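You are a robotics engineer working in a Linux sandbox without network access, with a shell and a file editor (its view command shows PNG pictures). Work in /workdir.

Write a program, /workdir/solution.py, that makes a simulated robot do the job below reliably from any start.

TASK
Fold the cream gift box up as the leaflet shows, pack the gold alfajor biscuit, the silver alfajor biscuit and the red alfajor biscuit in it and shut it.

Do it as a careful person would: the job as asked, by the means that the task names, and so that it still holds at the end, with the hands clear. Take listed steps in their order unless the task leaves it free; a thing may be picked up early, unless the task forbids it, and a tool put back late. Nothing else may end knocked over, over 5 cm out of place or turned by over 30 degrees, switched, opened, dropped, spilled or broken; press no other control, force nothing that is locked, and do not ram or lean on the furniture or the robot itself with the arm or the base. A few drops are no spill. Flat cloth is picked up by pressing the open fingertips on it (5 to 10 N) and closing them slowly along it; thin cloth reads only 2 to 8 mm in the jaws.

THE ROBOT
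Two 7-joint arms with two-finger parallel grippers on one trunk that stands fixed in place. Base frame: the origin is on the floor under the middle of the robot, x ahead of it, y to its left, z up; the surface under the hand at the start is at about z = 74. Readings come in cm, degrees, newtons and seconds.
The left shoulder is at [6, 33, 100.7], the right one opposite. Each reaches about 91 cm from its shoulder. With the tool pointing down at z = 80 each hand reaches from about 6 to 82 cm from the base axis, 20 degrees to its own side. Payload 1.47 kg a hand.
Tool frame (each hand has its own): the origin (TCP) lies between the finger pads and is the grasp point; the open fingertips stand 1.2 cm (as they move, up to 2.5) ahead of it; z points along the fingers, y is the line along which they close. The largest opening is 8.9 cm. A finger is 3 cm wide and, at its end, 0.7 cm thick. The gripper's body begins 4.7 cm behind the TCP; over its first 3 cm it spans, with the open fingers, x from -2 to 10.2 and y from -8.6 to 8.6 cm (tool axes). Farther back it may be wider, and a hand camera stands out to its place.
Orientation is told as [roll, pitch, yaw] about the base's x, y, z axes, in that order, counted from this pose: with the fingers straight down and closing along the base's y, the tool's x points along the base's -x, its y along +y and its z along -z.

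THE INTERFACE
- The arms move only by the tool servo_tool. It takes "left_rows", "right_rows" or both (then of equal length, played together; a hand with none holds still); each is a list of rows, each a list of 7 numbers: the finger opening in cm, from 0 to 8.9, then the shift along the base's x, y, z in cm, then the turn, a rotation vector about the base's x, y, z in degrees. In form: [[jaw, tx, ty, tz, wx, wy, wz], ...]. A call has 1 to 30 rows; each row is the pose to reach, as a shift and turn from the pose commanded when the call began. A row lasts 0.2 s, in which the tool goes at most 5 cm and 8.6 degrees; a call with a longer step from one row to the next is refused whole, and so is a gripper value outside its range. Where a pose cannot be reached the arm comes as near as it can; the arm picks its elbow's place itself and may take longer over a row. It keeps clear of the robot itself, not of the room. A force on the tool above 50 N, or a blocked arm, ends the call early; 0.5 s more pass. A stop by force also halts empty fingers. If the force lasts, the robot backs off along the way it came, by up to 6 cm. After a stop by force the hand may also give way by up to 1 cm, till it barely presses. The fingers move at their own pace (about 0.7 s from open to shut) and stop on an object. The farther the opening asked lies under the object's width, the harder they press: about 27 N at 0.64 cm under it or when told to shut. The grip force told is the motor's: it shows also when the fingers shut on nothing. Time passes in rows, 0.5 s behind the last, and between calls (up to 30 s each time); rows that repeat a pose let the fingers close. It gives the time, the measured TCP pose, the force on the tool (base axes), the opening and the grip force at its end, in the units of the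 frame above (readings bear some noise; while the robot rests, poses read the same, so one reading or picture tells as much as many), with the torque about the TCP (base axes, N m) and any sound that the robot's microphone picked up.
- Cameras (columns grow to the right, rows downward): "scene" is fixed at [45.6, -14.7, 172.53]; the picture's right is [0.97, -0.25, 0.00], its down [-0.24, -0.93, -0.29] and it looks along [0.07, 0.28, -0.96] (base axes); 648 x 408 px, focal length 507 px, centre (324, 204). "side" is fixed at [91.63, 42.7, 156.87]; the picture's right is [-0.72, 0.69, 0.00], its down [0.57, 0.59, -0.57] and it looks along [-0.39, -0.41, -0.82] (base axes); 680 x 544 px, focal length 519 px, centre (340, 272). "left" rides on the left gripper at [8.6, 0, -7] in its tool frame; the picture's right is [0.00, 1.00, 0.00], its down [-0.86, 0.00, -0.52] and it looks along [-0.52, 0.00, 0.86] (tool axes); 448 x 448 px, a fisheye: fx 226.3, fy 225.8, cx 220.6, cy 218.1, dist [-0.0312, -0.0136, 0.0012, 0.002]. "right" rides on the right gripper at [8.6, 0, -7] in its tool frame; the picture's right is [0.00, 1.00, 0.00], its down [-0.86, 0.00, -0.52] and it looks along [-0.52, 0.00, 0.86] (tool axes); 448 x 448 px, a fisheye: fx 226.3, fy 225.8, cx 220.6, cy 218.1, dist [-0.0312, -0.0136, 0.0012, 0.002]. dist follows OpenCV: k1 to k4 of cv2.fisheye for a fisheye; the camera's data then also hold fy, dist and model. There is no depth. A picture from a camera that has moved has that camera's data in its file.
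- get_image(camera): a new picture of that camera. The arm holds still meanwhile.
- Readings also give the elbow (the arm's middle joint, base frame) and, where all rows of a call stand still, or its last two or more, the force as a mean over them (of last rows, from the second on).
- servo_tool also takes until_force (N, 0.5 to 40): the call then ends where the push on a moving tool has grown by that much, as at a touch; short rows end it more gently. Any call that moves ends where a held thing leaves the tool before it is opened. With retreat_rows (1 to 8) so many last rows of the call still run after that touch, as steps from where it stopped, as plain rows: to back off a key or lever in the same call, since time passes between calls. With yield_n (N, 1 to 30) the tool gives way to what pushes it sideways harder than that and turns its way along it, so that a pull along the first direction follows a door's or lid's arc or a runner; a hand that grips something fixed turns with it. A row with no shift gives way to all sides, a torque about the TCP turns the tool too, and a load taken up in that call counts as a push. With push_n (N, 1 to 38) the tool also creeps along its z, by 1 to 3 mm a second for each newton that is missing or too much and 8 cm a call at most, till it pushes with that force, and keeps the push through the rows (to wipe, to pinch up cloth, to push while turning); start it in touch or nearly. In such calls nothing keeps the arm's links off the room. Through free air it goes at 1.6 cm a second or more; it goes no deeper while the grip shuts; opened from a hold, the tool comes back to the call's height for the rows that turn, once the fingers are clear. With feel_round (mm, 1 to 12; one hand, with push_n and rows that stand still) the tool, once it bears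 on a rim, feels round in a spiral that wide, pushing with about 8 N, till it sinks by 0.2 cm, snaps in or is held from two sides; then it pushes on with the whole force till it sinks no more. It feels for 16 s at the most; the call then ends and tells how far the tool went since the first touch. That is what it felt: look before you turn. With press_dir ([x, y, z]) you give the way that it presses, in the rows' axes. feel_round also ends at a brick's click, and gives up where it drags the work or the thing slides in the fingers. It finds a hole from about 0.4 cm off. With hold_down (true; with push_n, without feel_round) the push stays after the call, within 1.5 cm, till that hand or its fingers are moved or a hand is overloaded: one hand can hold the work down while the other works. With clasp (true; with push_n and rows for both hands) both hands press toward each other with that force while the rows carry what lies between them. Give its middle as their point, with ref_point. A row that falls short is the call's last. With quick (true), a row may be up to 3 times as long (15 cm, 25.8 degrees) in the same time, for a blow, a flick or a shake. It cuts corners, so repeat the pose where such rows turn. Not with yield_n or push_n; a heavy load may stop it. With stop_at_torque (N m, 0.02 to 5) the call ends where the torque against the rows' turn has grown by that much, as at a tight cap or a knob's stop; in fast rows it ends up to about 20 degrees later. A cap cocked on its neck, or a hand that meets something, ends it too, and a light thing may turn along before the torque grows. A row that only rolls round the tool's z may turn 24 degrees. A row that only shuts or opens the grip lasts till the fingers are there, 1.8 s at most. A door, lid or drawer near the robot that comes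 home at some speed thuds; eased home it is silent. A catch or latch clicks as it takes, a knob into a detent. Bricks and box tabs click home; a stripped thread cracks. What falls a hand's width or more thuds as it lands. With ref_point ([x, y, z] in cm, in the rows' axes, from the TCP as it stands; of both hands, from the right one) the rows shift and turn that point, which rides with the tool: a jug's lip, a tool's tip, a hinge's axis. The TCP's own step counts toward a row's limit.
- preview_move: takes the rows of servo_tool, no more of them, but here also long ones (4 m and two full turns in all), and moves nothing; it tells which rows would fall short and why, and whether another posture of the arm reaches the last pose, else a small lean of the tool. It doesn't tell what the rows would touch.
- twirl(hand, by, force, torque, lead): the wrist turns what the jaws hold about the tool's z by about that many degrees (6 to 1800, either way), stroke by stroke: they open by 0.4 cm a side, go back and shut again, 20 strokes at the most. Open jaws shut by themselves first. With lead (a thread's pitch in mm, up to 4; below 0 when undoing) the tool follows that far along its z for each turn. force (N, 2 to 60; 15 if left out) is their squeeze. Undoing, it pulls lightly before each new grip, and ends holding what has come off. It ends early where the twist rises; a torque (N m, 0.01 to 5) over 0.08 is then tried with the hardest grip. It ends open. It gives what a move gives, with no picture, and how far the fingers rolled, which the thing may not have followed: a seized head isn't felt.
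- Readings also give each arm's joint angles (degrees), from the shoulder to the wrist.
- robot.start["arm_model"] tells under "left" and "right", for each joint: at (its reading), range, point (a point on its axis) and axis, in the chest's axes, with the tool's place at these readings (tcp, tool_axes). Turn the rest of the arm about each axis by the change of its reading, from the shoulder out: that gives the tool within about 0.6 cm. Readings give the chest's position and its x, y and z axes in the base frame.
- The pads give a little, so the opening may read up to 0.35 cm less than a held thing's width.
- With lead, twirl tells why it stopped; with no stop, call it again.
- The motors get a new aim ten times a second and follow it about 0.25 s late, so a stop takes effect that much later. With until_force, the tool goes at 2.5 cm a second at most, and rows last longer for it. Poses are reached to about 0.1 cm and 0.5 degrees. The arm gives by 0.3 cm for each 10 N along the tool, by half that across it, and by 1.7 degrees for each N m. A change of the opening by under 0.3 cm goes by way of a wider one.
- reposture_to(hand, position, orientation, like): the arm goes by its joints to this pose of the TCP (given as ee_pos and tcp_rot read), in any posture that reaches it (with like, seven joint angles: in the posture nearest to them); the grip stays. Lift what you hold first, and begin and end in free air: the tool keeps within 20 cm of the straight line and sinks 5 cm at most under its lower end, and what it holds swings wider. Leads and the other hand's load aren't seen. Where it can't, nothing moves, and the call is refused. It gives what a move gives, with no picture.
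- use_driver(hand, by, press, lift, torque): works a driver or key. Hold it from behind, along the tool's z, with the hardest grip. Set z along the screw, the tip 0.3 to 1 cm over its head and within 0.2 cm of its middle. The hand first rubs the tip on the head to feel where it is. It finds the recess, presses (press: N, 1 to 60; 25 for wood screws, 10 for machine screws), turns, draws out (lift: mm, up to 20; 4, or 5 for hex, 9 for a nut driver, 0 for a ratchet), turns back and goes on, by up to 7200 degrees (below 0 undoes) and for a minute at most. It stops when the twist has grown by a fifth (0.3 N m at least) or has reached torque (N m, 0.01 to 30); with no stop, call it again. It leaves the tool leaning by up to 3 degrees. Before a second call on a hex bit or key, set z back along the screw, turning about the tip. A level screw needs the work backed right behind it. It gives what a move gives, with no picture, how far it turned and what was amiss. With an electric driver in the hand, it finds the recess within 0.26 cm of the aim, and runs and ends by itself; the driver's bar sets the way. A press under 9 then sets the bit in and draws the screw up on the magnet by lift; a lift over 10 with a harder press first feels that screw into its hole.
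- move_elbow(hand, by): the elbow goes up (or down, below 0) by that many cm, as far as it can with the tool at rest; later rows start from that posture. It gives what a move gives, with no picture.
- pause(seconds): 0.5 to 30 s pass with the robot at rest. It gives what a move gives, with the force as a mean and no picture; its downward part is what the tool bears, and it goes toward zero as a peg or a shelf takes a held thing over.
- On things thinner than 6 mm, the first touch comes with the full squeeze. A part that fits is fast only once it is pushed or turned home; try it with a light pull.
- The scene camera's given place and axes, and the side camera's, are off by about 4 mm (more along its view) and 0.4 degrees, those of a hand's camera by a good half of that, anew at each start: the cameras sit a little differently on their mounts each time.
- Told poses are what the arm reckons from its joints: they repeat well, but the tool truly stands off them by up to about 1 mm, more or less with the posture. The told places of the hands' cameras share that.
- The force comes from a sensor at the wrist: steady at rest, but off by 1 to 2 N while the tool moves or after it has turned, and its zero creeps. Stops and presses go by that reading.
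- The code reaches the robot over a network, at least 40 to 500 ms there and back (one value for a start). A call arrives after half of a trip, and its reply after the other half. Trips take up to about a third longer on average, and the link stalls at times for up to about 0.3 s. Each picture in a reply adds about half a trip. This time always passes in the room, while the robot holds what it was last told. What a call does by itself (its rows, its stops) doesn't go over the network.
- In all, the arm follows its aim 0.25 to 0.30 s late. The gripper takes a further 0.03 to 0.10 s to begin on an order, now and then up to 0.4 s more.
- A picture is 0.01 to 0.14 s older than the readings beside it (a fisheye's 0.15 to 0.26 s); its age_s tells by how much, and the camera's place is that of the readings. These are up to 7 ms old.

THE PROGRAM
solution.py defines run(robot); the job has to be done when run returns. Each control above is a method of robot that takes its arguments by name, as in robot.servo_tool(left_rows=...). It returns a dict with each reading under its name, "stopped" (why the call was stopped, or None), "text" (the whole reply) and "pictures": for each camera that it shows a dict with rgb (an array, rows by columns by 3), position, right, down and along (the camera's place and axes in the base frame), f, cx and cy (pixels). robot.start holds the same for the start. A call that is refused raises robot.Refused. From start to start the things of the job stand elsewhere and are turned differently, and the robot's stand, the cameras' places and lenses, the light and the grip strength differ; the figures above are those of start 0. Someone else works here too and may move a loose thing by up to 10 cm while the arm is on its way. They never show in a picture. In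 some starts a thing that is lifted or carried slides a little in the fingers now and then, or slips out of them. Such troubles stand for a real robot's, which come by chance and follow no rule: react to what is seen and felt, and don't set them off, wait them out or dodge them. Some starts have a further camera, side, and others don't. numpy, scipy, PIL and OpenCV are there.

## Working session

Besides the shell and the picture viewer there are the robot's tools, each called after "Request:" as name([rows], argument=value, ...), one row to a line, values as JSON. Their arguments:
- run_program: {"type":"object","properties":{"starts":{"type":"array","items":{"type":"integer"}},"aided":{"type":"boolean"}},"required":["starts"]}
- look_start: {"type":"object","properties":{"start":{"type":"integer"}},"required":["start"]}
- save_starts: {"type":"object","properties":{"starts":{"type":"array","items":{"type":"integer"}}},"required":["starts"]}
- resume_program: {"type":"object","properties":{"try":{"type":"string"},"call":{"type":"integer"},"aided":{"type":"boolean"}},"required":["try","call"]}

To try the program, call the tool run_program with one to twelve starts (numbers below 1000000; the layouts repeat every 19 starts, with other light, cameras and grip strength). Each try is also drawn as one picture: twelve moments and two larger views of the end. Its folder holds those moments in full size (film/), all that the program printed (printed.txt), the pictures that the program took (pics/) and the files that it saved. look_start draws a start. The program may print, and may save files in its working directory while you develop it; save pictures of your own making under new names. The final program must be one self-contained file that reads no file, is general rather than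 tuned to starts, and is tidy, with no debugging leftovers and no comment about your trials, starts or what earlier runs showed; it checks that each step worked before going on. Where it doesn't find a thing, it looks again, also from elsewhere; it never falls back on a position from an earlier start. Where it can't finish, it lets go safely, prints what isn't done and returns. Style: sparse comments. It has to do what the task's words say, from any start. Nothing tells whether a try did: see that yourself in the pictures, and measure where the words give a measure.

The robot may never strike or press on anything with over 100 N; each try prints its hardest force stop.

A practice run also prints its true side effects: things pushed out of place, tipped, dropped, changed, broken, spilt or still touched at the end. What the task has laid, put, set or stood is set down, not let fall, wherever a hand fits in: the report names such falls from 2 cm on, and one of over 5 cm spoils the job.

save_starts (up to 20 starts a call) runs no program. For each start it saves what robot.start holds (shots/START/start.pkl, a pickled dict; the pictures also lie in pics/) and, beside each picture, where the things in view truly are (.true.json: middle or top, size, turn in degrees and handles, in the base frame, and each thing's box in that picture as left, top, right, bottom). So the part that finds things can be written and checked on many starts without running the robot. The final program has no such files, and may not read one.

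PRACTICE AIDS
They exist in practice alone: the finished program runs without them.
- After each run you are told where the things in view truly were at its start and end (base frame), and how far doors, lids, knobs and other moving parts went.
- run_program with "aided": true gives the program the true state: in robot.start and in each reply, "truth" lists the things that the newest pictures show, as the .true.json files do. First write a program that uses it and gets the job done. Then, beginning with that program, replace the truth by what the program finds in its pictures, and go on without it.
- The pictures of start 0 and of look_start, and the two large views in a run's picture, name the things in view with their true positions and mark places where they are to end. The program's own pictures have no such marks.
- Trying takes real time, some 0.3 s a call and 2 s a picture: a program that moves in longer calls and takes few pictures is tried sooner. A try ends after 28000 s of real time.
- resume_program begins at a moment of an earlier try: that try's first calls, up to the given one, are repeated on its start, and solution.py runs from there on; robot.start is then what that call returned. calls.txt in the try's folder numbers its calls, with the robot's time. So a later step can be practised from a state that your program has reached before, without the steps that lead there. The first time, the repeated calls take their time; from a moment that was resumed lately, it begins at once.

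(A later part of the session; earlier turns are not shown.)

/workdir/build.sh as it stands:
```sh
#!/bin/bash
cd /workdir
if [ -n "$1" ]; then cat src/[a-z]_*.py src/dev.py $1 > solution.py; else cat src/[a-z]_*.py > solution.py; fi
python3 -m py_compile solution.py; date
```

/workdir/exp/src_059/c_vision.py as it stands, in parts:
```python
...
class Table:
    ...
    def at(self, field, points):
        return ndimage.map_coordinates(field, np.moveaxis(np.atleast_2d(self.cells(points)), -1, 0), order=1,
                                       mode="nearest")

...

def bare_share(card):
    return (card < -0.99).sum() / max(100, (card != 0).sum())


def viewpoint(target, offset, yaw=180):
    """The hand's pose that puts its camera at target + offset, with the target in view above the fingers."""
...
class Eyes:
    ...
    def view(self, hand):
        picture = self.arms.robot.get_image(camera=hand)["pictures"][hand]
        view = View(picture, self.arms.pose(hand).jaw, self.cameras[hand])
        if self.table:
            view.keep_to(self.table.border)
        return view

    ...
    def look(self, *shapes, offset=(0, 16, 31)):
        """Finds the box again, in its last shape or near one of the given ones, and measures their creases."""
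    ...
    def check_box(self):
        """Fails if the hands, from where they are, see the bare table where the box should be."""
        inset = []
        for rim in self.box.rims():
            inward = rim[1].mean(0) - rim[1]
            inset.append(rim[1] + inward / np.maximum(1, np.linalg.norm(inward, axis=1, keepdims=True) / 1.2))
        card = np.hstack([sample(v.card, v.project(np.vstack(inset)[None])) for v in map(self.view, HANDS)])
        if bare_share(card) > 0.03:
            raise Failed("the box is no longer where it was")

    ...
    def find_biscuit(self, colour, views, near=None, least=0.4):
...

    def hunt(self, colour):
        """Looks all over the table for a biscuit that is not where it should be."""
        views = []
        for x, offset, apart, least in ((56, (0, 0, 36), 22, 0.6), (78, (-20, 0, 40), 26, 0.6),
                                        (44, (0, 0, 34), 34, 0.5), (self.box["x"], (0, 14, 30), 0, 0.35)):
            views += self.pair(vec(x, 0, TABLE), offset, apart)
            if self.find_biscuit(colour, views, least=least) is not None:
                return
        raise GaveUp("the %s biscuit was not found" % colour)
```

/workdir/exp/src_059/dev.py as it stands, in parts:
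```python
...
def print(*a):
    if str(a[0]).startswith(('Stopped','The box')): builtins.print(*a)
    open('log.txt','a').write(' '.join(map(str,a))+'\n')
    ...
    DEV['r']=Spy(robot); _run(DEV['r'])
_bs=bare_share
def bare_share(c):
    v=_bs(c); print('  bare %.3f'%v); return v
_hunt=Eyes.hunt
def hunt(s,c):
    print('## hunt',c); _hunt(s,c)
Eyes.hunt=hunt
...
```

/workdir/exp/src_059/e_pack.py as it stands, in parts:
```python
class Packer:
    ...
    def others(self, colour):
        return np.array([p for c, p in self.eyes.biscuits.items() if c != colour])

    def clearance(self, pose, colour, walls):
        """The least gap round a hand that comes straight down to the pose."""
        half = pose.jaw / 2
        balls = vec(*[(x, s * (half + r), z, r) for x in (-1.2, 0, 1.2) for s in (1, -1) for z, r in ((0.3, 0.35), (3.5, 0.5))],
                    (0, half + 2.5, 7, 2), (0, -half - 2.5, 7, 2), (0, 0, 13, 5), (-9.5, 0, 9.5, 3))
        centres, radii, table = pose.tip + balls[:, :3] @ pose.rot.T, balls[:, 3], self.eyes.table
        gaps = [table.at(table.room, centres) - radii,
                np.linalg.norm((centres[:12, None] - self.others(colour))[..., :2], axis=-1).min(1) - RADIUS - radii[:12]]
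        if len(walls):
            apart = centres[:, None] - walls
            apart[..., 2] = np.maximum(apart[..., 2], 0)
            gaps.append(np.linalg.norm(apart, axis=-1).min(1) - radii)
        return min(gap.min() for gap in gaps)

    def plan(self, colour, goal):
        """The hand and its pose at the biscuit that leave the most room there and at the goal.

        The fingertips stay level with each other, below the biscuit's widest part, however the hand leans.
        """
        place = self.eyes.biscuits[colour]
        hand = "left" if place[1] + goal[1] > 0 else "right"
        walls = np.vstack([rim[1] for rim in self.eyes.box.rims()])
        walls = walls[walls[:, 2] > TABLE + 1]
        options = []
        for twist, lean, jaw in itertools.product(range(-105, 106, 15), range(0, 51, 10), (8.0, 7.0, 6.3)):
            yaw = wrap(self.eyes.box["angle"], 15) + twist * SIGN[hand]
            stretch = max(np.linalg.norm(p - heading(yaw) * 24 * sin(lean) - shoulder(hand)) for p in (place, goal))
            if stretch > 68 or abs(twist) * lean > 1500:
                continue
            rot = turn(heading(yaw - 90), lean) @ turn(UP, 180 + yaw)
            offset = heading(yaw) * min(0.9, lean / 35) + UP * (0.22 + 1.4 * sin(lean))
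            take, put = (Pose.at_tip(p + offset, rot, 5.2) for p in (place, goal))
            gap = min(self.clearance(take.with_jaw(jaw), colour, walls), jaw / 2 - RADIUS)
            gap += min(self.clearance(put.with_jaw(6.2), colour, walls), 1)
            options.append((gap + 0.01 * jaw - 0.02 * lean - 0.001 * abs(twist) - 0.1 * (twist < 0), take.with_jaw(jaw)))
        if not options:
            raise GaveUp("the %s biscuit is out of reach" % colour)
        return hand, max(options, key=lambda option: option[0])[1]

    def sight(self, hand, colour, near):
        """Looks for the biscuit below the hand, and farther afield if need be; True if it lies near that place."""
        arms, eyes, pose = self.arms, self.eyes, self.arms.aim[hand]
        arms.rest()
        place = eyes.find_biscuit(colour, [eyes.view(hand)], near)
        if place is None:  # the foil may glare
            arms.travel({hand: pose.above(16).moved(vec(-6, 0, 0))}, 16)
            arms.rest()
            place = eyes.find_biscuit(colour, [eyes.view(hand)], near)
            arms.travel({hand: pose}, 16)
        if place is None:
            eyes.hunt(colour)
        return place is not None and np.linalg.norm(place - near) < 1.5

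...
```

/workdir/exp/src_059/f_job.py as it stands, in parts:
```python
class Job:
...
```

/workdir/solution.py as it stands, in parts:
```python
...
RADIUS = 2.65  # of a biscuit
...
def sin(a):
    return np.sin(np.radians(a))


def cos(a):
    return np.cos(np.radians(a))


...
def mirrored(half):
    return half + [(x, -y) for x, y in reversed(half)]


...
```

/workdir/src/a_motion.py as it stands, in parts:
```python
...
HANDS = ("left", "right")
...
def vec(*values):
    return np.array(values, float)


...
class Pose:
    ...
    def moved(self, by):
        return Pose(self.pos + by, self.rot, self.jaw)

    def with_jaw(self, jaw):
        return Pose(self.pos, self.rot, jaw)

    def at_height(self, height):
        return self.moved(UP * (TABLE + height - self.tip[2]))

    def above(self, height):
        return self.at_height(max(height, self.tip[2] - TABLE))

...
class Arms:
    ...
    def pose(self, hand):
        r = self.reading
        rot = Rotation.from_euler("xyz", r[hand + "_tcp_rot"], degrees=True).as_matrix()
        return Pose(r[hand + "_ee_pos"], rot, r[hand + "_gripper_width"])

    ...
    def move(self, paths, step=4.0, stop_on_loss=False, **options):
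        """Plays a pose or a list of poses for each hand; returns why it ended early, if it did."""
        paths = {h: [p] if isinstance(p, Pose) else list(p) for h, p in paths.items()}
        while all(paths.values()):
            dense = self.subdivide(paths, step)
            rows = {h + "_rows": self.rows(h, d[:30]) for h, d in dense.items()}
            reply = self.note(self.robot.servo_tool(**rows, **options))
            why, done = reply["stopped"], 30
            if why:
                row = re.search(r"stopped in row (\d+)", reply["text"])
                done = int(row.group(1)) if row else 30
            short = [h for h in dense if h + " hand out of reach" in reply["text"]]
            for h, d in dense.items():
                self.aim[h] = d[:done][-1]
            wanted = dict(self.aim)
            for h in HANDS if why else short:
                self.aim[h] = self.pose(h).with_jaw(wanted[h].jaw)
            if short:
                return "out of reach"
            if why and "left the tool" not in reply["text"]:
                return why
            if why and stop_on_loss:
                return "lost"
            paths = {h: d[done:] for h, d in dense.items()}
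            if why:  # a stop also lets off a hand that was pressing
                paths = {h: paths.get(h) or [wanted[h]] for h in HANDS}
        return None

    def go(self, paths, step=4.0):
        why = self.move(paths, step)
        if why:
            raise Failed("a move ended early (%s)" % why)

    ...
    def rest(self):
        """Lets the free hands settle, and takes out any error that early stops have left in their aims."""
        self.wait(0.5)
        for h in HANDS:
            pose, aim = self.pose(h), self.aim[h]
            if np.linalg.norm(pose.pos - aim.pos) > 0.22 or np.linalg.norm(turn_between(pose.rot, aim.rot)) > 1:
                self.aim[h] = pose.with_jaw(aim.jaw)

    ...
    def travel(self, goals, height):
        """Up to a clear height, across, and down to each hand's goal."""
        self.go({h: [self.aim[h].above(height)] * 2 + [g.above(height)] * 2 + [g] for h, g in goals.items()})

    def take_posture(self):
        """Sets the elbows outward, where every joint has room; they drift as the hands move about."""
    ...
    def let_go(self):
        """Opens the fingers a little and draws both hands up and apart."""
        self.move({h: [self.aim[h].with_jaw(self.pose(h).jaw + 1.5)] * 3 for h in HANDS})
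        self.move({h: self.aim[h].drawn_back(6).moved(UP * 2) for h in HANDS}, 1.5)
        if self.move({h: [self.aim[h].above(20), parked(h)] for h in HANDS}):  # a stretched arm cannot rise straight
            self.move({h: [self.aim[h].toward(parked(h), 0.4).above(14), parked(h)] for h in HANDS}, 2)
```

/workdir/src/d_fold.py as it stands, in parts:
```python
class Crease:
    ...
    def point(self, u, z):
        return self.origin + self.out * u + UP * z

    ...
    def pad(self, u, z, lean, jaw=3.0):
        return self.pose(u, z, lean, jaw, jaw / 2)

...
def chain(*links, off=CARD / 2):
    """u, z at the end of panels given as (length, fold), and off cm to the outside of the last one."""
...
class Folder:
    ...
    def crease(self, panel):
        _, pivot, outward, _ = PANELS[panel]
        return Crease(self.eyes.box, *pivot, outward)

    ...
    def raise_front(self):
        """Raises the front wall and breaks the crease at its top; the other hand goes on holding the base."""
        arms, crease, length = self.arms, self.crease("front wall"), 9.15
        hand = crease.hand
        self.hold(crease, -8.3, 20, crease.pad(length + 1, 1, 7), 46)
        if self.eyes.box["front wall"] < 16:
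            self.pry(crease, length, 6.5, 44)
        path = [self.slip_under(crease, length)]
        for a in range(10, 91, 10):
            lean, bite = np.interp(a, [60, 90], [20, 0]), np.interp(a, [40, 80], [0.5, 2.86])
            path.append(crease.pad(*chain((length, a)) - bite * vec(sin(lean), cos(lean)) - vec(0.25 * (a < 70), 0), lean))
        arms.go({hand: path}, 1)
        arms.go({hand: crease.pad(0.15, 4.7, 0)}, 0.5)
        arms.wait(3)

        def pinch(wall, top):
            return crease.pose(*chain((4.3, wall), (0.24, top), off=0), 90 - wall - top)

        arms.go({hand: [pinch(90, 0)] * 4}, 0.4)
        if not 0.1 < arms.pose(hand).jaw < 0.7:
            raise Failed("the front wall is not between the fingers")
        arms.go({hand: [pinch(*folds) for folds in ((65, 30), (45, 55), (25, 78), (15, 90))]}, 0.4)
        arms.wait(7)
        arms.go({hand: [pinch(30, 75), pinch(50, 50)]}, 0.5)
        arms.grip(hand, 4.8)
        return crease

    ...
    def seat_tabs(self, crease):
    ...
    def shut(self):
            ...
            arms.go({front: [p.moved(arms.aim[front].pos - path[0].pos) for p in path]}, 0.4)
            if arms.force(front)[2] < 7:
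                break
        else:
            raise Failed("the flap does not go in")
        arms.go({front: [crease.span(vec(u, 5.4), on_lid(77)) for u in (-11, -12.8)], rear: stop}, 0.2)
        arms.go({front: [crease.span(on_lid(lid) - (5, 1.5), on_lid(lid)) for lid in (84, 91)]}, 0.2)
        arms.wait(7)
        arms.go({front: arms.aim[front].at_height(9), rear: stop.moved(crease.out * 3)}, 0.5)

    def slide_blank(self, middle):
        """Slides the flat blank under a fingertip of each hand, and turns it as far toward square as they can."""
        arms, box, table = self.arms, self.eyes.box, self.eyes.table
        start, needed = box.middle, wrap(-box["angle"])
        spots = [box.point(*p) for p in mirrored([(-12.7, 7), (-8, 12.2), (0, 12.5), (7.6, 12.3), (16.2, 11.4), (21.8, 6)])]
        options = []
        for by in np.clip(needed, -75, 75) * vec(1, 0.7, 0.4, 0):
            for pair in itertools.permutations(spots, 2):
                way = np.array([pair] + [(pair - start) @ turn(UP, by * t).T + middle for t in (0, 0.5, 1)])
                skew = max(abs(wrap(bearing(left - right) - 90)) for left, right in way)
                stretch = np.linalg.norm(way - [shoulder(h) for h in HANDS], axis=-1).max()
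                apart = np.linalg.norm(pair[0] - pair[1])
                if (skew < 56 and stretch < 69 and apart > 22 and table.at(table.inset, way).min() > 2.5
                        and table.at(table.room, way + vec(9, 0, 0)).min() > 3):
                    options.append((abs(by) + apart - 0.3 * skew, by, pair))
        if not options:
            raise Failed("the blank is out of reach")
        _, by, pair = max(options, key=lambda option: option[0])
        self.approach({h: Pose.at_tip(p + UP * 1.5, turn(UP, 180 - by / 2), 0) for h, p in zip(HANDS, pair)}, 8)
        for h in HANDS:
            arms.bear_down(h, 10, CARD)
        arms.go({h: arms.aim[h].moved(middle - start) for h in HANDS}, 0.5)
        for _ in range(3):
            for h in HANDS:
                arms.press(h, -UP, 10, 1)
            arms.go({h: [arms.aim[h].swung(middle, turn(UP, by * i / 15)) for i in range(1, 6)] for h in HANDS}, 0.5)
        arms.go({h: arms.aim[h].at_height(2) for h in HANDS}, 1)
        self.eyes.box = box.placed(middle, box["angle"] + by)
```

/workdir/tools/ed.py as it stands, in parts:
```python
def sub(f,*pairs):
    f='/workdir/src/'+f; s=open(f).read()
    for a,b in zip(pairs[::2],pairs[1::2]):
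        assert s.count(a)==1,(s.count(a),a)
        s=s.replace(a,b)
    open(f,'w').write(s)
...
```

```bash
cd /workdir && python3 - <<'P'
exec(open('tools/ed.py').read())
sub('e_pack.py','''        place = eyes.find_biscuit(colour, [eyes.view(hand)], near)
        if place is None:  # the foil may glare
            arms.travel({hand: pose.above(16).moved(vec(-6, 0, 0))}, 16)
            arms.rest()
            place = eyes.find_biscuit(colour, [eyes.view(hand)], near)
            arms.travel({hand: pose}, 16)
        if place is None:
            eyes.hunt(colour)
''','''        views = [eyes.view(hand)]
        place = eyes.find_biscuit(colour, views, near)
        if place is None:  # the foil may glare
            arms.travel({hand: pose.above(16).moved(vec(-6, 0, 0))}, 16)
            arms.rest()
            views.append(eyes.view(hand))
            place = eyes.find_biscuit(colour, views, near)
            arms.travel({hand: pose}, 16)
        if place is None:
            eyes.hunt(colour, views)
''')
sub('c_vision.py','''    def hunt(self, colour):
        """Looks all over the table for a biscuit that is not where it should be."""
        views = []
''','''    def hunt(self, colour, views):
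        """Looks all over the table for a biscuit that is not where it should be."""
''')
sub('dev.py','''def hunt(s,c):
    print('## hunt',c); _hunt(s,c)''','''def hunt(s,c,v):
    print('## hunt',c); _hunt(s,c,v)''')
P
cat > exp/q1.py <<'P'
_bw=Job.back_wall
def bw(job):
    a=job.arms; a.aim={h:a.pose(h) for h in HANDS}
    a.let_go(); job.eyes.look({'back wall':8})
    c=job.folder.crease('front wall'); a.take_posture(); a.clicks=2; job.folder.seat_tabs(c); job.eyes.look()
    _bw(job)
Job.back_wall=bw
P
tools/dev.sh 99 059_start42 5; ./build.sh "exp/cfg.py exp/q1.py"
```

```text
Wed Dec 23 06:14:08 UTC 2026
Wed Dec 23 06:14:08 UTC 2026resume call 263
```

Request:
resume_program(try="059_start42", call=356, aided=true)

```text
start 42: the program ran to its end; ended at 1153 s after 337 calls; force stops 0; side effects: none; picture: runs/060_start42/film.png
truly, at the start (base frame, cm): cream gift box middle [61.2, -2.4, 74.1], turned -96.0 degrees; alfajor biscuit middle [59.9, 29.3, 74.9], turned -15.0 degrees; cream gift box inside top [61.3, -2.5, 74.3], turned -96.0 degrees; alfajor biscuit middle [86.7, -22.9, 74.9], turned 103.0 degrees; alfajor biscuit middle [69.3, 19.3, 74.9], turned 0.0 degrees; cream gift box right front ear middle [51.8, -13.8, 74.1], turned to -0.0 degrees (shut 90.0, open 0.0); cream gift box inner wall middle [48.5, -1.0, 74.1], turned to -0.0 degrees (shut 90.0, open 0.0); cream gift box wall top middle [50.9, -1.3, 74.1], turned to -0.0 degrees (shut 90.0, open 0.0); cream gift box right side middle [59.8, -14.7, 74.1], turned to 0.0 degrees (shut 90.0, open 0.0); cream gift box front wall middle [53.4, -1.6, 74.1], turned to -0.0 degrees (shut 90.0, open 0.0); cream gift box right back ear middle [67.5, -15.5, 74.1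], turned to 0.0 degrees (shut 90.0, open 0.0); cream gift box left front ear middle [54.6, 10.7, 74.1], turned to -0.0 degrees (shut 90.0, open 0.0); cream gift box back wall middle [69.0, -3.3, 74.1], turned to -0.0 degrees (shut 90.0, open 0.0); cream gift box left side middle [62.6, 9.8, 74.1], turned to 0.0 degrees (shut 90.0, open 0.0); cream gift box right lid wing middle [75.2, -15.3, 74.1], turned to 0.0 degrees (shut 90.0, open 0.0)
truly, at the end (base frame, cm): cream gift box middle [60.5, 0.9, 74.1], turned -1.0 degrees; alfajor biscuit middle [60.4, 1.5, 75.2], turned 74.0 degrees; cream gift box inside top [60.5, 1.1, 74.3], turned -1.0 degrees; alfajor biscuit middle [66.0, 0.8, 75.2], turned -169.0 degrees; alfajor biscuit middle [54.5, 1.2, 75.2], turned 89.0 degrees; cream gift box left back ear middle [52.8, 6.4, 76.3], turned to 89.3 degrees (shut 90.0, open 0.0); cream gift box left front ear middle [53.0, -4.3, 76.3], turned to 89.5 degrees (shut 90.0, open 0.0); cream gift box back wall middle [60.6, 6.7, 76.3], turned to 87.0 degrees (shut 90.0, open 0.0); cream gift box wall top middle [60.5, -4.4, 78.5], turned to 88.8 degrees (shut 90.0, open 0.0); cream gift box left lid wing middle [50.8, 1.5, 76.9], turned to 91.1 degrees (shut 90.0, open 0.0); cream gift box front wall middle [60.4, -4.8, 76.3], turned to 89.3 degrees (shut 90.0, open 0.0); cream gift box left side middle [50.3, 1.0, 76.3], turned to 89.4 degrees (shut 90.0, open 0.0); cream gift box inner wall middle [60.5, -4.0, 76.4], turned to 90.3 degrees (shut 90.0, open 0.0); cream gift box lid flap middle [60.5, -3.6, 76.7], turned to 86.4 degrees (shut 90.0, open 0.0); cream gift box lid middle [60.5, 1.6, 78.4], turned to 93.0 degrees (shut 90.0, open 0.0); cream gift box right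 back ear middle [68.3, 6.2, 76.3], turned to 89.3 degrees (shut 90.0, open 0.0)
truly, parts that move: cream gift box right front ear turns from 90 (shut) to 0 (open) degrees: -0 at the start, -9.4 to 147.3 on the way, 89.5 at the end; cream gift box inner wall turns from 90 (shut) to 0 (open) degrees: -0 at the start, -1.8 to 110.2 on the way, 90.3 at the end; cream gift box wall top turns from 90 (shut) to 0 (open) degrees: -0 at the start, -0.5 to 99 on the way, 88.8 at the end; cream gift box right side turns from 90 (shut) to 0 (open) degrees: 0 at the start, 0 to 138.9 on the way, 89.1 at the end; cream gift box front wall turns from 90 (shut) to 0 (open) degrees: -0 at the start, -0 to 91.4 on the way, 89.3 at the end; cream gift box right back ear turns from 90 (shut) to 0 (open) degrees: 0 at the start, -9.4 to 143.7 on the way, 89.3 at the end; cream gift box left front ear turns from 90 (shut) to 0 (open) degrees: -0 at the start, -4.7 to 148.4 on the way, 89.5 at the end; cream gift box back wall turns from 90 (shut) to 0 (open) degrees: -0 at the start, -0.1 to 90.6 on the way, 87 at the end
The box is folded, packed and shut.
```

```bash
cd /workdir; head -48 runs/060_start42/log.txt | cut -c1-190; grep -n "FAILED\|hunt\|   !" runs/060_start42/log.txt | cut -c1-200
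```

```text
1 579s __init__ Fl(-4 2 20) Fr(6 -3 -5) box[60.3, -1.1, 78.8] 88/42 BW=30 FW=89 IW=96 LBE=83 LFE=90 LS=89 L=12 RBE=82 RFE=90 RS=88 WT=84
## 266 step 5 folding the back wall
267 582s let_go L(60.6 5.3 0.80 w1.5) Fl(-1 1 3) R(60.3 -4.6 8.82 w2.5) Fr(-2 0 -0) box[60.3, -2.4, 74.8] 89/7 BW=7 RBE=81 WT=83
268 583s let_go L(60.4 6.2 0.36 w1.5) Fl(-0 -1 3) R(60.2 -3.9 9.49 w2.5) box[60.3, -2.3, 74.8] 89/7
   ! ['right hand out of reach, approached as far as the arm can: row 1 (row 1: the arm is stretched; short by 0.7 cm and 0.0 degrees)']
269 584s let_go L(60.3 6.3 6.93 w1.5) Fl(-1 1 0) R(60.0 -4.0 12.03 w2.5) Fr(-1 0 -1) box[60.2, -2.2, 74.1] 89/0 BW=8
   ! ['right hand out of reach, approached as far as the arm can: row 2 (row 2: the arm is stretched; short by 2.7 cm and 0.0 degrees)']
270 588s let_go L(60.3 6.3 6.93 w0.0) R(46.9 -29.0 22.57 w0.0) Fr(-1 0 -1) LS=89 RS=89
271 591s pair L(67.7 -10.6 6.45 w0.0) Fl(-1 0 -1) R(54.4 -9.6 21.27 w0.0) Fr(-1 0 -1) FW=89 LFE=90 RFE=90
== 274 fit q0.40 err(-0.04 -0.02 -0.3) x=60.2 y=-2.2 angle=88.7 back wall=29.8/8
275 597s pair L(48.8 15.0 25.31 w0.0) R(48.6 -13.1 25.38 w0.0) Fr(-1 0 -1)
== 278 fit q0.94 err(0.05 0.21 -0.6) x=60.2 y=-2.0 angle=88.4 back wall=7.2/8
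283 609s seat_tabs R(60.1 -7.1 5.58 w0.0) Fr(-1 0 -2) RBE=81 RS=89
284 610s bear_down R(60.1 -7.0 4.49 w0.0) Fr(-3 -2 19) box[60.3, -2.2, 74.1] 89/0 FW=91 IW=93 RFE=91 WT=86
285 611s press R(60.1 -7.0 4.45 w0.0) Fr(-5 -3 23) IW=90 WT=89
286 615s seat_tabs Fr(-5 -3 23) IW=89 WT=90
287 618s pair L(54.1 12.9 21.25 w0.0) R(54.1 -8.3 21.27 w0.0) Fr(-1 0 -1) box[60.1, -2.3, 74.1] 88/0 FW=89 RFE=90
== 290 fit q0.92 err(0.09 0.30 0.2) x=60.2 y=-2.0 angle=88.2
  b gold None
  b silver None
  b red None
295 628s approach L(60.5 6.0 13.98 w0.0) R(60.0 -7.3 13.98 w4.0) Fr(-1 0 -1) RBE=81
  bare 0.000
299 632s approach L(60.4 6.0 1.56 w0.0) R(60.0 -7.2 7.19 w4.0) Fr(-1 0 -1)
  bare 0.000
303 635s bear_down L(60.4 6.0 0.45 w0.0) Fl(-4 2 13) Fr(-1 0 -2) box[60.1, -2.3, 74.9] 88/8
304 636s press L(60.4 6.0 0.44 w0.0) Fl(-6 4 18) Fr(-1 0 -1)
305 637s raise_back Fl(-6 4 18) R(60.0 -7.3 2.47 w4.0) Fr(-0 0 -1) LS=89
306 640s raise_back Fl(-4 3 19) R(60.0 -7.4 2.23 w1.1) Fr(-3 -1 -1) box[60.1, -2.3, 75.0] 88/5 L=4
307 642s raise_back Fl(-3 3 19) R(60.2 -3.5 9.25 w1.1) Fr(-2 -6 -2) box[60.4, -0.5, 79.0] 88/46 BW=36 IW=90 LBE=84 L=10 RBE=84 WT=89
308 646s raise_back Fl(-2 3 18) Fr(-1 -6 -2)
309 649s raise_back Fl(-2 3 18) R(60.0 -4.9 9.28 w4.0) Fr(-1 0 -1) box[60.4, -2.1, 75.6] 89/15 BW=15 LBE=83 RBE=81
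310 652s raise_back Fl(-1 2 18) R(59.9 -10.5 0.34 w0.0) Fr(-1 -0 -2)
311 658s raise_back Fl(-2 3 18) R(60.3 2.8 9.76 w0.0) Fr(-0 -2 -2) box[60.5, 3.5, 80.4] 89/91 BW=84 LBE=89 LS=89 L=8 RBE=89 RS=89
312 664s raise_back Fl(-2 3 18) Fr(-1 -2 -2) box[60.5, 3.5, 80.3] 89/92 BW=85 L=7
313 667s raise_back Fl(-1 3 17) R(59.9 -7.4 6.54 w0.0) Fr(-1 0 -2) box[60.4, -0.8, 78.0] 89/43 BW=43 LBE=85 RBE=85
314 670s pair L(54.1 12.9 21.22 w0.0) R(54.1 -8.3 21.24 w0.0) Fr(-1 0 -2) LS=89
== 317 fit q0.97 err(0.08 0.41 -0.2) x=60.5 y=-1.9 angle=88.8 tipped=40.6/43 back wall=0.3/43
## 317 step 6 folding the lid's flap and wings
  b gold None
  b silver None
  b red None
322 682s approach L(60.9 21.3 13.98 w3.0) R(60.7 11.3 13.93 w0.0) Fr(-1 -0 -1) RBE=85 RS=89
  bare 0.000
326 686s approach L(60.9 21.3 1.15 w3.0) R(60.7 11.4 1.48 w0.0) Fr(-1 0 -1) LS=89
  bare 0.000
330 689s bear_down R(60.7 11.3 0.29 w0.0) Fr(-3 -3 17)
331 690s press R(60.7 11.3 0.26 w0.0) Fr(-8 -8 27)
5:   ! ['right hand out of reach, approached as far as the arm can: row 1 (row 1: the arm is stretched; short by 0.7 cm and 0.0 degrees)']
7:   ! ['right hand out of reach, approached as far as the arm can: row 2 (row 2: the arm is stretched; short by 2.7 cm and 0.0 degrees)']
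```

```bash
cd /workdir && python3 - <<'P'
exec(open('tools/ed.py').read())
sub('a_motion.py','''            short = [h for h in dense if h + " hand out of reach" in reply["text"]]
            for h, d in dense.items():
                self.aim[h] = d[:done][-1]
            wanted = dict(self.aim)
            for h in HANDS if why else short:
                self.aim[h] = self.pose(h).with_jaw(wanted[h].jaw)
''','''            short = "hand out of reach" in reply["text"]
            self.aim = wanted = {**self.aim, **{h: d[:done][-1] for h, d in dense.items()}}
            if why or short:
                self.aim = {h: self.pose(h).with_jaw(wanted[h].jaw) for h in HANDS}
''')
sub('d_fold.py','''        arms.go({front: arms.aim[front].at_height(9), rear: stop.moved(crease.out * 3)}, 0.5)
''','''        arms.go({front: arms.aim[front].at_height(9), rear: stop.moved(crease.out * 3)}, 0.5)
        self.seat_tabs(self.crease("front wall"))
''')
P
./build.sh; awk 'length>120{print FILENAME": "FNR": "length}' src/[a-z]_*.py; python3 -m pyflakes solution.py 2>&1 | head; python3 -m pycodestyle --max-line-length=120 solution.py 2>&1 | head
```

```text
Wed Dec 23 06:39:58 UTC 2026
src/d_fold.py: 166: 123
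src/d_fold.py: 323: 124
src/e_pack.py: 15: 128
src/e_pack.py: 19: 122
src/e_pack.py: 46: 121
python3.13: No module named pyflakes
python3.13: No module named pycodestyle
```

```bash
cd /workdir && python3 - <<'P'
exec(open('tools/ed.py').read())
sub('d_fold.py','''            path.append(crease.pad(*chain((length, a)) - bite * vec(sin(lean), cos(lean)) - vec(0.25 * (a < 70), 0), lean))
''','''            on_edge = chain((length, a)) - bite * vec(sin(lean), cos(lean)) - vec(0.25 * (a < 70), 0)
            path.append(crease.pad(*on_edge, lean))
''','''        spots = [box.point(*p) for p in mirrored([(-12.7, 7), (-8, 12.2), (0, 12.5), (7.6, 12.3), (16.2, 11.4), (21.8, 6)])]
''','''        spots = [box.point(*p)
                 for p in mirrored([(-12.7, 7), (-8, 12.2), (0, 12.5), (7.6, 12.3), (16.2, 11.4), (21.8, 6)])]
''')
sub('e_pack.py','''        balls = vec(*[(x, s * (half + r), z, r) for x in (-1.2, 0, 1.2) for s in (1, -1) for z, r in ((0.3, 0.35), (3.5, 0.5))],
                    (0, half + 2.5, 7, 2), (0, -half - 2.5, 7, 2), (0, 0, 13, 5), (-9.5, 0, 9.5, 3))
        centres, radii, table = pose.tip + balls[:, :3] @ pose.rot.T, balls[:, 3], self.eyes.table
        gaps = [table.at(table.room, centres) - radii,
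                np.linalg.norm((centres[:12, None] - self.others(colour))[..., :2], axis=-1).min(1) - RADIUS - radii[:12]]
''','''        fingers = [(x, s * (half + r), z, r)
                   for x in (-1.2, 0, 1.2) for s in (1, -1) for z, r in ((0.3, 0.35), (3.5, 0.5))]
        balls = vec(*fingers, (0, half + 2.5, 7, 2), (0, -half - 2.5, 7, 2), (0, 0, 13, 5), (-9.5, 0, 9.5, 3))
        centres, radii, table = pose.tip + balls[:, :3] @ pose.rot.T, balls[:, 3], self.eyes.table
        to_others = np.linalg.norm((centres[:, None] - self.others(colour))[..., :2], axis=-1).min(1) - RADIUS
        gaps = [table.at(table.room, centres) - radii, (to_others - radii)[:len(fingers)]]
''','''            options.append((gap + 0.01 * jaw - 0.02 * lean - 0.001 * abs(twist) - 0.1 * (twist < 0), take.with_jaw(jaw)))
''','''            merit = gap + 0.01 * jaw - 0.02 * lean - 0.001 * abs(twist) - 0.1 * (twist < 0)
            options.append((merit, take.with_jaw(jaw)))
''')
sub('c_vision.py','''def bare_share(card):
    return (card < -0.99).sum() / max(100, (card != 0).sum())


''','','''        if bare_share(card) > 0.03:''','''        if (card < -0.99).sum() > 0.03 * max(100, (card != 0).sum()):''')
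sub('dev.py','''_bs=bare_share
def bare_share(c):
    v=_bs(c); print('  bare %.3f'%v); return v
''','')
P
./build.sh; awk 'length>120{print FILENAME": "FNR": "length}' solution.py
python3 - <<'P'
import ast,collections,re
src=open('solution.py').read(); t=ast.parse(src)
words=collections.Counter(re.findall(r'[A-Za-z_]\w*',src))
for n in ast.walk(t):
    if isinstance(n,(ast.FunctionDef,ast.ClassDef)) and words[n.name]<2: print('unused def',n.name)
    if isinstance(n,ast.FunctionDef):
        st={x.id for x in ast.walk(n) if isinstance(x,ast.Name) and isinstance(x.ctx,ast.Store)}|{a.arg for a in n.args.args}
        ld={x.id for x in ast.walk(n) if isinstance(x,ast.Name) and isinstance(x.ctx,ast.Load)}
        u=st-ld-{'_','self'}
        if u: print(n.name,u)
for n in t.body:
    if isinstance(n,ast.Assign) and words[n.targets[0].id]<2: print('unused const',n.targets[0].id)
P
grep -n "#" solution.py; cat tools/sum.py
```

```text
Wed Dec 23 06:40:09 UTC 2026
unused def run
unused def __missing__
__missing__ {'name'}
16:BACK = 5.65  # from the middle of the box's base to its front and back creases
19:RADIUS = 2.65  # of a biscuit
20:HOLD = 4.95  # an opening that holds a biscuit without crushing it
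24:STIFFNESS = 14.0  # N for each cm that a hand is sent into an obstacle
182:            if why:  # a stop also lets off a hand that was pressing
247:        # A loaded arm creeps away from its shoulder, so the push is aimed a little toward it.
259:        if self.move({h: [self.aim[h].above(20), parked(h)] for h in HANDS}):  # a stretched arm cannot rise straight
433:        found, offsets = step.any(1), steps[12:-12][nearest] - 0.7  # the card's colour bleeds outward
596:        with contextlib.suppress(Failed):  # a view from short of the pose serves as well
648:        # The table seen through a notch of the blank looks much like the silver biscuit's blue label.
817:                # Pushing low down keeps the side from tipping inward, which would dig the ear's corner in.
869:        if sprung:  # a roll that has sprung open is stood up first
911:            return pose.swung(pose.tip, turn(pose.rot[:, 1], 12))  # a lean toward the robot saves reach
1080:        if place is None:  # the foil may glare
# tools/sum.py [run]: one compact line per start + anything unusual
import sys,glob,re,os,time
print(time.ctime()); n=sys.argv[1] if len(sys.argv)>1 else sorted(os.listdir('/workdir/runs'))[-1][:3]
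for d in sorted(glob.glob('/workdir/runs/%s_*'%n)):
    L=open(d+'/log.txt').read().split('\n'); looks=[]; odd=[]; q=[]; bare=[]; err=[]; last=''; c=0
    for l in L:
        if l[:1].isdigit(): c=l.split()[0]
        if re.match(r'## \d+ step',l): looks.append(0)
        elif l.startswith('=='):
            looks[-1]+=1; q.append(float(l.split(' q')[1][:4])); last=l
            m=re.search(r'err\((\S+) (\S+)',l)
            if m and len(looks)>2: err.append((abs(float(m[1])),abs(float(m[2]))))
        elif l.startswith('  bare'): bare.append(float(l.split()[1]))
        elif l.startswith(('##','Stop')) or l.startswith('   !') and 'changed by as much' not in l and 'click, click' not in l: odd.append('    %s %s'%(c,l.strip()[:150]))
    print(d.split('/')[-1],'looks',*looks,'qmin',min(q or [0]),'bare',sorted(bare)[-2:],'err',[max(e) for e in zip(*err)],re.sub(r'.*angle=\S+','',last),'DONE' if any(l.startswith('The box') for l in L) else 'NOT DONE')
    for o in [o for o in odd if "left the tool" not in o][:14]: print(o)
```

```bash
cd /workdir && ./build.sh && cp solution.py exp/solution_061.py && rm -rf exp/src_061 && cp -r src exp/src_061; wc -l solution.py; grep -c "truth\|open(" solution.py
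```

```text
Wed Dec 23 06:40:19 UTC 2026
1313 solution.py
0
```

Request:
run_program(starts=[1011,1016,1017,1018,1019,1020,1021,1022,1023,1024,1025,1026])

```text
start 1011: the program ran to its end; ended at 1012 s after 563 calls; force stops 0; side effects: none; picture: runs/061_start1011/film.png
truly, at the start (base frame, cm): cream gift box middle [61.2, -2.4, 74.1], turned -96.0 degrees; alfajor biscuit middle [59.9, 29.3, 74.9], turned -15.0 degrees; cream gift box inside top [61.3, -2.5, 74.3], turned -96.0 degrees; alfajor biscuit middle [86.7, -22.9, 74.9], turned 103.0 degrees; alfajor biscuit middle [69.3, 19.3, 74.9], turned 0.0 degrees; cream gift box right front ear middle [51.8, -13.8, 74.1], turned to -0.0 degrees (shut 90.0, open 0.0); cream gift box right side middle [59.8, -14.7, 74.1], turned to 0.0 degrees (shut 90.0, open 0.0); cream gift box left front ear middle [54.6, 10.7, 74.1], turned to -0.0 degrees (shut 90.0, open 0.0); cream gift box left side middle [62.6, 9.8, 74.1], turned to 0.0 degrees (shut 90.0, open 0.0); cream gift box right back ear middle [67.5, -15.5, 74.1], turned to 0.0 degrees (shut 90.0, open 0.0); cream gift box wall top middle [50.9, -1.3, 74.1], turned to -0.0 degrees (shut 90.0, open 0.0); cream gift box front wall middle [53.4, -1.6, 74.1], turned to -0.0 degrees (shut 90.0, open 0.0); cream gift box inner wall middle [48.5, -1.0, 74.1], turned to -0.0 degrees (shut 90.0, open 0.0); cream gift box left back ear middle [70.3, 8.9, 74.1], turned to 0.0 degrees (shut 90.0, open 0.0); cream gift box right lid wing middle [75.2, -15.3, 74.1], turned to 0.0 degrees (shut 90.0, open 0.0); cream gift box back wall middle [69.0, -3.3, 74.1], turned to -0.0 degrees (shut 90.0, open 0.0)
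truly, at the end (base frame, cm): cream gift box middle [59.8, 0.7, 74.1], turned 0.0 degrees; alfajor biscuit middle [59.9, 1.5, 75.2], turned 74.0 degrees; cream gift box inside top [59.8, 0.9, 74.3], turned 0.0 degrees; alfajor biscuit middle [65.6, 0.6, 75.2], turned -169.0 degrees; alfajor biscuit middle [53.9, 1.1, 75.2], turned 90.0 degrees; cream gift box left back ear middle [52.2, 6.1, 76.3], turned to 89.4 degrees (shut 90.0, open 0.0); cream gift box left front ear middle [52.4, -4.6, 76.3], turned to 89.5 degrees (shut 90.0, open 0.0); cream gift box wall top middle [59.8, -4.6, 78.4], turned to 91.5 degrees (shut 90.0, open 0.0); cream gift box back wall middle [59.9, 6.5, 76.3], turned to 87.3 degrees (shut 90.0, open 0.0); cream gift box front wall middle [59.8, -5.0, 76.3], turned to 89.4 degrees (shut 90.0, open 0.0); cream gift box left lid wing middle [50.2, 1.4, 76.6], turned to 92.8 degrees (shut 90.0, open 0.0); cream gift box inner wall middle [59.8, -4.3, 76.3], turned to 88.5 degrees (shut 90.0, open 0.0); cream gift box left side middle [49.7, 0.8, 76.3], turned to 89.9 degrees (shut 90.0, open 0.0); cream gift box lid flap middle [59.8, -3.8, 76.1], turned to 82.0 degrees (shut 90.0, open 0.0); cream gift box lid middle [59.9, 1.4, 78.1], turned to 96.3 degrees (shut 90.0, open 0.0); cream gift box right lid wing middle [69.5, 1.2, 76.6], turned to 92.6 degrees (shut 90.0, open 0.0)
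truly, parts that move: cream gift box right front ear turns from 90 (shut) to 0 (open) degrees: -0 at the start, -7.6 to 148.5 on the way, 89.5 at the end; cream gift box right side turns from 90 (shut) to 0 (open) degrees: 0 at the start, 0 to 138 on the way, 89 at the end; cream gift box left front ear turns from 90 (shut) to 0 (open) degrees: -0 at the start, -8.6 to 147.8 on the way, 89.5 at the end; cream gift box left side turns from 90 (shut) to 0 (open) degrees: 0 at the start, -0.1 to 138.5 on the way, 89.9 at the end; cream gift box right back ear turns from 90 (shut) to 0 (open) degrees: 0 at the start, -7.6 to 145.3 on the way, 89.4 at the end; cream gift box wall top turns from 90 (shut) to 0 (open) degrees: -0 at the start, -0.5 to 97.7 on the way, 91.5 at the end; cream gift box front wall turns from 90 (shut) to 0 (open) degrees: -0 at the start, -0 to 91.2 on the way, 89.4 at the end; cream gift box inner wall turns from 90 (shut) to 0 (open) degrees: -0 at the start, -1.4 to 108 on the way, 88.5 at the end
The box is folded, packed and shut.

start 1016: the program ran to its end; ended at 1003 s after 616 calls; force stops 0; side effects: none; picture: runs/061_start1016/film.png
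truly, at the start (base frame, cm): cream gift box middle [61.4, 5.6, 74.1], turned 134.0 degrees; alfajor biscuit middle [51.4, 25.7, 74.9], turned -92.0 degrees; cream gift box inside top [61.3, 5.4, 74.3], turned 134.0 degrees; alfajor biscuit middle [61.9, -27.5, 74.9], turned 13.0 degrees; alfajor biscuit middle [74.3, 32.3, 74.9], turned -107.0 degrees; cream gift box lid flap middle [45.5, -9.6, 74.1], turned to 0.0 degrees (shut 90.0, open 0.0); cream gift box right front ear middle [58.8, 20.0, 74.1], turned to -0.0 degrees (shut 90.0, open 0.0); cream gift box lid middle [50.5, -4.9, 74.1], turned to -0.0 degrees (shut 90.0, open 0.0); cream gift box left lid wing middle [58.0, -13.2, 74.1], turned to 0.0 degrees (shut 90.0, open 0.0); cream gift box right side middle [52.9, 14.5, 74.1], turned to 0.0 degrees (shut 90.0, open 0.0); cream gift box right lid wing middle [42.5, 3.1, 74.1], turned to 0.0 degrees (shut 90.0, open 0.0); cream gift box back wall middle [55.8, 0.2, 74.1], turned to -0.0 degrees (shut 90.0, open 0.0); cream gift box inner wall middle [70.7, 14.4, 74.1], turned to -0.0 degrees (shut 90.0, open 0.0); cream gift box wall top middle [68.9, 12.7, 74.1], turned to -0.0 degrees (shut 90.0, open 0.0); cream gift box front wall middle [67.1, 11.0, 74.1], turned to -0.0 degrees (shut 90.0, open 0.0); cream gift box left back ear middle [64.3, -8.7, 74.1], turned to 0.0 degrees (shut 90.0, open 0.0)
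truly, at the end (base frame, cm): cream gift box middle [54.9, 0.5, 74.1], turned -1.0 degrees; alfajor biscuit middle [54.9, 1.1, 75.2], turned -2.0 degrees; cream gift box inside top [54.9, 0.6, 74.3], turned -1.0 degrees; alfajor biscuit middle [60.6, 0.4, 75.2], turned 102.0 degrees; alfajor biscuit middle [49.0, 1.0, 75.2], turned -18.0 degrees; cream gift box left back ear middle [47.2, 5.9, 76.3], turned to 89.4 degrees (shut 90.0, open 0.0); cream gift box wall top middle [54.9, -4.9, 78.5], turned to 90.5 degrees (shut 90.0, open 0.0); cream gift box back wall middle [55.0, 6.2, 76.3], turned to 87.3 degrees (shut 90.0, open 0.0); cream gift box left front ear middle [47.4, -4.8, 76.3], turned to 89.5 degrees (shut 90.0, open 0.0); cream gift box front wall middle [54.9, -5.2, 76.3], turned to 89.4 degrees (shut 90.0, open 0.0); cream gift box inner wall middle [54.9, -4.5, 76.3], turned to 89.9 degrees (shut 90.0, open 0.0); cream gift box lid flap middle [54.9, -4.1, 76.1], turned to 81.5 degrees (shut 90.0, open 0.0); cream gift box lid middle [54.9, 1.2, 78.1], turned to 96.4 degrees (shut 90.0, open 0.0); cream gift box left lid wing middle [45.3, 1.1, 76.6], turned to 92.5 degrees (shut 90.0, open 0.0); cream gift box right back ear middle [62.7, 5.7, 76.3], turned to 89.4 degrees (shut 90.0, open 0.0); cream gift box left side middle [44.8, 0.6, 76.3], turned to 89.9 degrees (shut 90.0, open 0.0)
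truly, parts that move: cream gift box lid flap turns from 90 (shut) to 0 (open) degrees: 0 at the start, 0 to 103.1 on the way, 81.5 at the end; cream gift box right front ear turns from 90 (shut) to 0 (open) degrees: -0 at the start, -9.7 to 147.9 on the way, 89.5 at the end; cream gift box lid turns from 90 (shut) to 0 (open) degrees: -0 at the start, -0.1 to 96.5 on the way, 96.4 at the end; cream gift box left lid wing turns from 90 (shut) to 0 (open) degrees: 0 at the start, 0 to 158.2 on the way, 92.5 at the end; cream gift box right side turns from 90 (shut) to 0 (open) degrees: 0 at the start, 0 to 139 on the way, 89 at the end; cream gift box right lid wing turns from 90 (shut) to 0 (open) degrees: 0 at the start, 0 to 157.3 on the way, 92 at the end; cream gift box back wall turns from 90 (shut) to 0 (open) degrees: -0 at the start, -0.1 to 90.6 on the way, 87.3 at the end; cream gift box inner wall turns from 90 (shut) to 0 (open) degrees: -0 at the start, -1.7 to 110.1 on the way, 89.9 at the end
The box is folded, packed and shut.

start 1017: the program ran to its end; ended at 1051 s after 622 calls; force stops 0; side effects: none; picture: runs/061_start1017/film.png
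truly, at the start (base frame, cm): cream gift box middle [67.8, 1.4, 74.1], turned 137.0 degrees; alfajor biscuit middle [59.7, 26.2, 74.9], turned 72.0 degrees; cream gift box inside top [67.7, 1.3, 74.3], turned 137.0 degrees; alfajor biscuit middle [46.9, -27.2, 74.9], turned -15.0 degrees; alfajor biscuit middle [73.6, 25.6, 74.9], turned 73.0 degrees; cream gift box lid flap middle [52.7, -14.6, 74.1], turned to 0.0 degrees (shut 90.0, open 0.0); cream gift box right front ear middle [64.4, 15.7, 74.1], turned to -0.0 degrees (shut 90.0, open 0.0); cream gift box right side middle [58.8, 9.9, 74.1], turned to 0.0 degrees (shut 90.0, open 0.0); cream gift box lid middle [57.4, -9.6, 74.1], turned to -0.0 degrees (shut 90.0, open 0.0); cream gift box right lid wing middle [49.0, -2.0, 74.1], turned to 0.0 degrees (shut 90.0, open 0.0); cream gift box right back ear middle [53.5, 4.2, 74.1], turned to 0.0 degrees (shut 90.0, open 0.0); cream gift box left lid wing middle [65.4, -17.5, 74.1], turned to 0.0 degrees (shut 90.0, open 0.0); cream gift box back wall middle [62.4, -4.3, 74.1], turned to -0.0 degrees (shut 90.0, open 0.0); cream gift box left back ear middle [71.4, -12.7, 74.1], turned to 0.0 degrees (shut 90.0, open 0.0); cream gift box front wall middle [73.2, 7.1, 74.1], turned to -0.0 degrees (shut 90.0, open 0.0); cream gift box wall top middle [74.9, 8.9, 74.1], turned to -0.0 degrees (shut 90.0, open 0.0)
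truly, at the end (base frame, cm): cream gift box middle [54.0, 0.8, 74.1], turned 0.0 degrees; alfajor biscuit middle [54.0, 1.3, 75.2], turned 162.0 degrees; cream gift box inside top [54.0, 1.0, 74.3], turned 0.0 degrees; alfajor biscuit middle [59.7, 0.7, 75.2], turned 74.0 degrees; alfajor biscuit middle [48.0, 1.1, 75.2], turned 162.0 degrees; cream gift box left back ear middle [46.3, 6.1, 76.3], turned to 89.4 degrees (shut 90.0, open 0.0); cream gift box back wall middle [54.0, 6.6, 76.3], turned to 87.3 degrees (shut 90.0, open 0.0); cream gift box wall top middle [54.0, -4.6, 78.4], turned to 91.1 degrees (shut 90.0, open 0.0); cream gift box left front ear middle [46.5, -4.5, 76.3], turned to 89.5 degrees (shut 90.0, open 0.0); cream gift box front wall middle [54.0, -4.9, 76.3], turned to 89.3 degrees (shut 90.0, open 0.0); cream gift box inner wall middle [54.0, -4.2, 76.3], turned to 88.7 degrees (shut 90.0, open 0.0); cream gift box lid flap middle [54.0, -3.7, 76.1], turned to 82.2 degrees (shut 90.0, open 0.0); cream gift box lid middle [54.0, 1.5, 78.1], turned to 96.3 degrees (shut 90.0, open 0.0); cream gift box right back ear middle [61.7, 6.1, 76.3], turned to 89.4 degrees (shut 90.0, open 0.0); cream gift box left lid wing middle [44.4, 1.4, 76.6], turned to 93.3 degrees (shut 90.0, open 0.0); cream gift box left side middle [43.8, 0.8, 76.3], turned to 89.9 degrees (shut 90.0, open 0.0)
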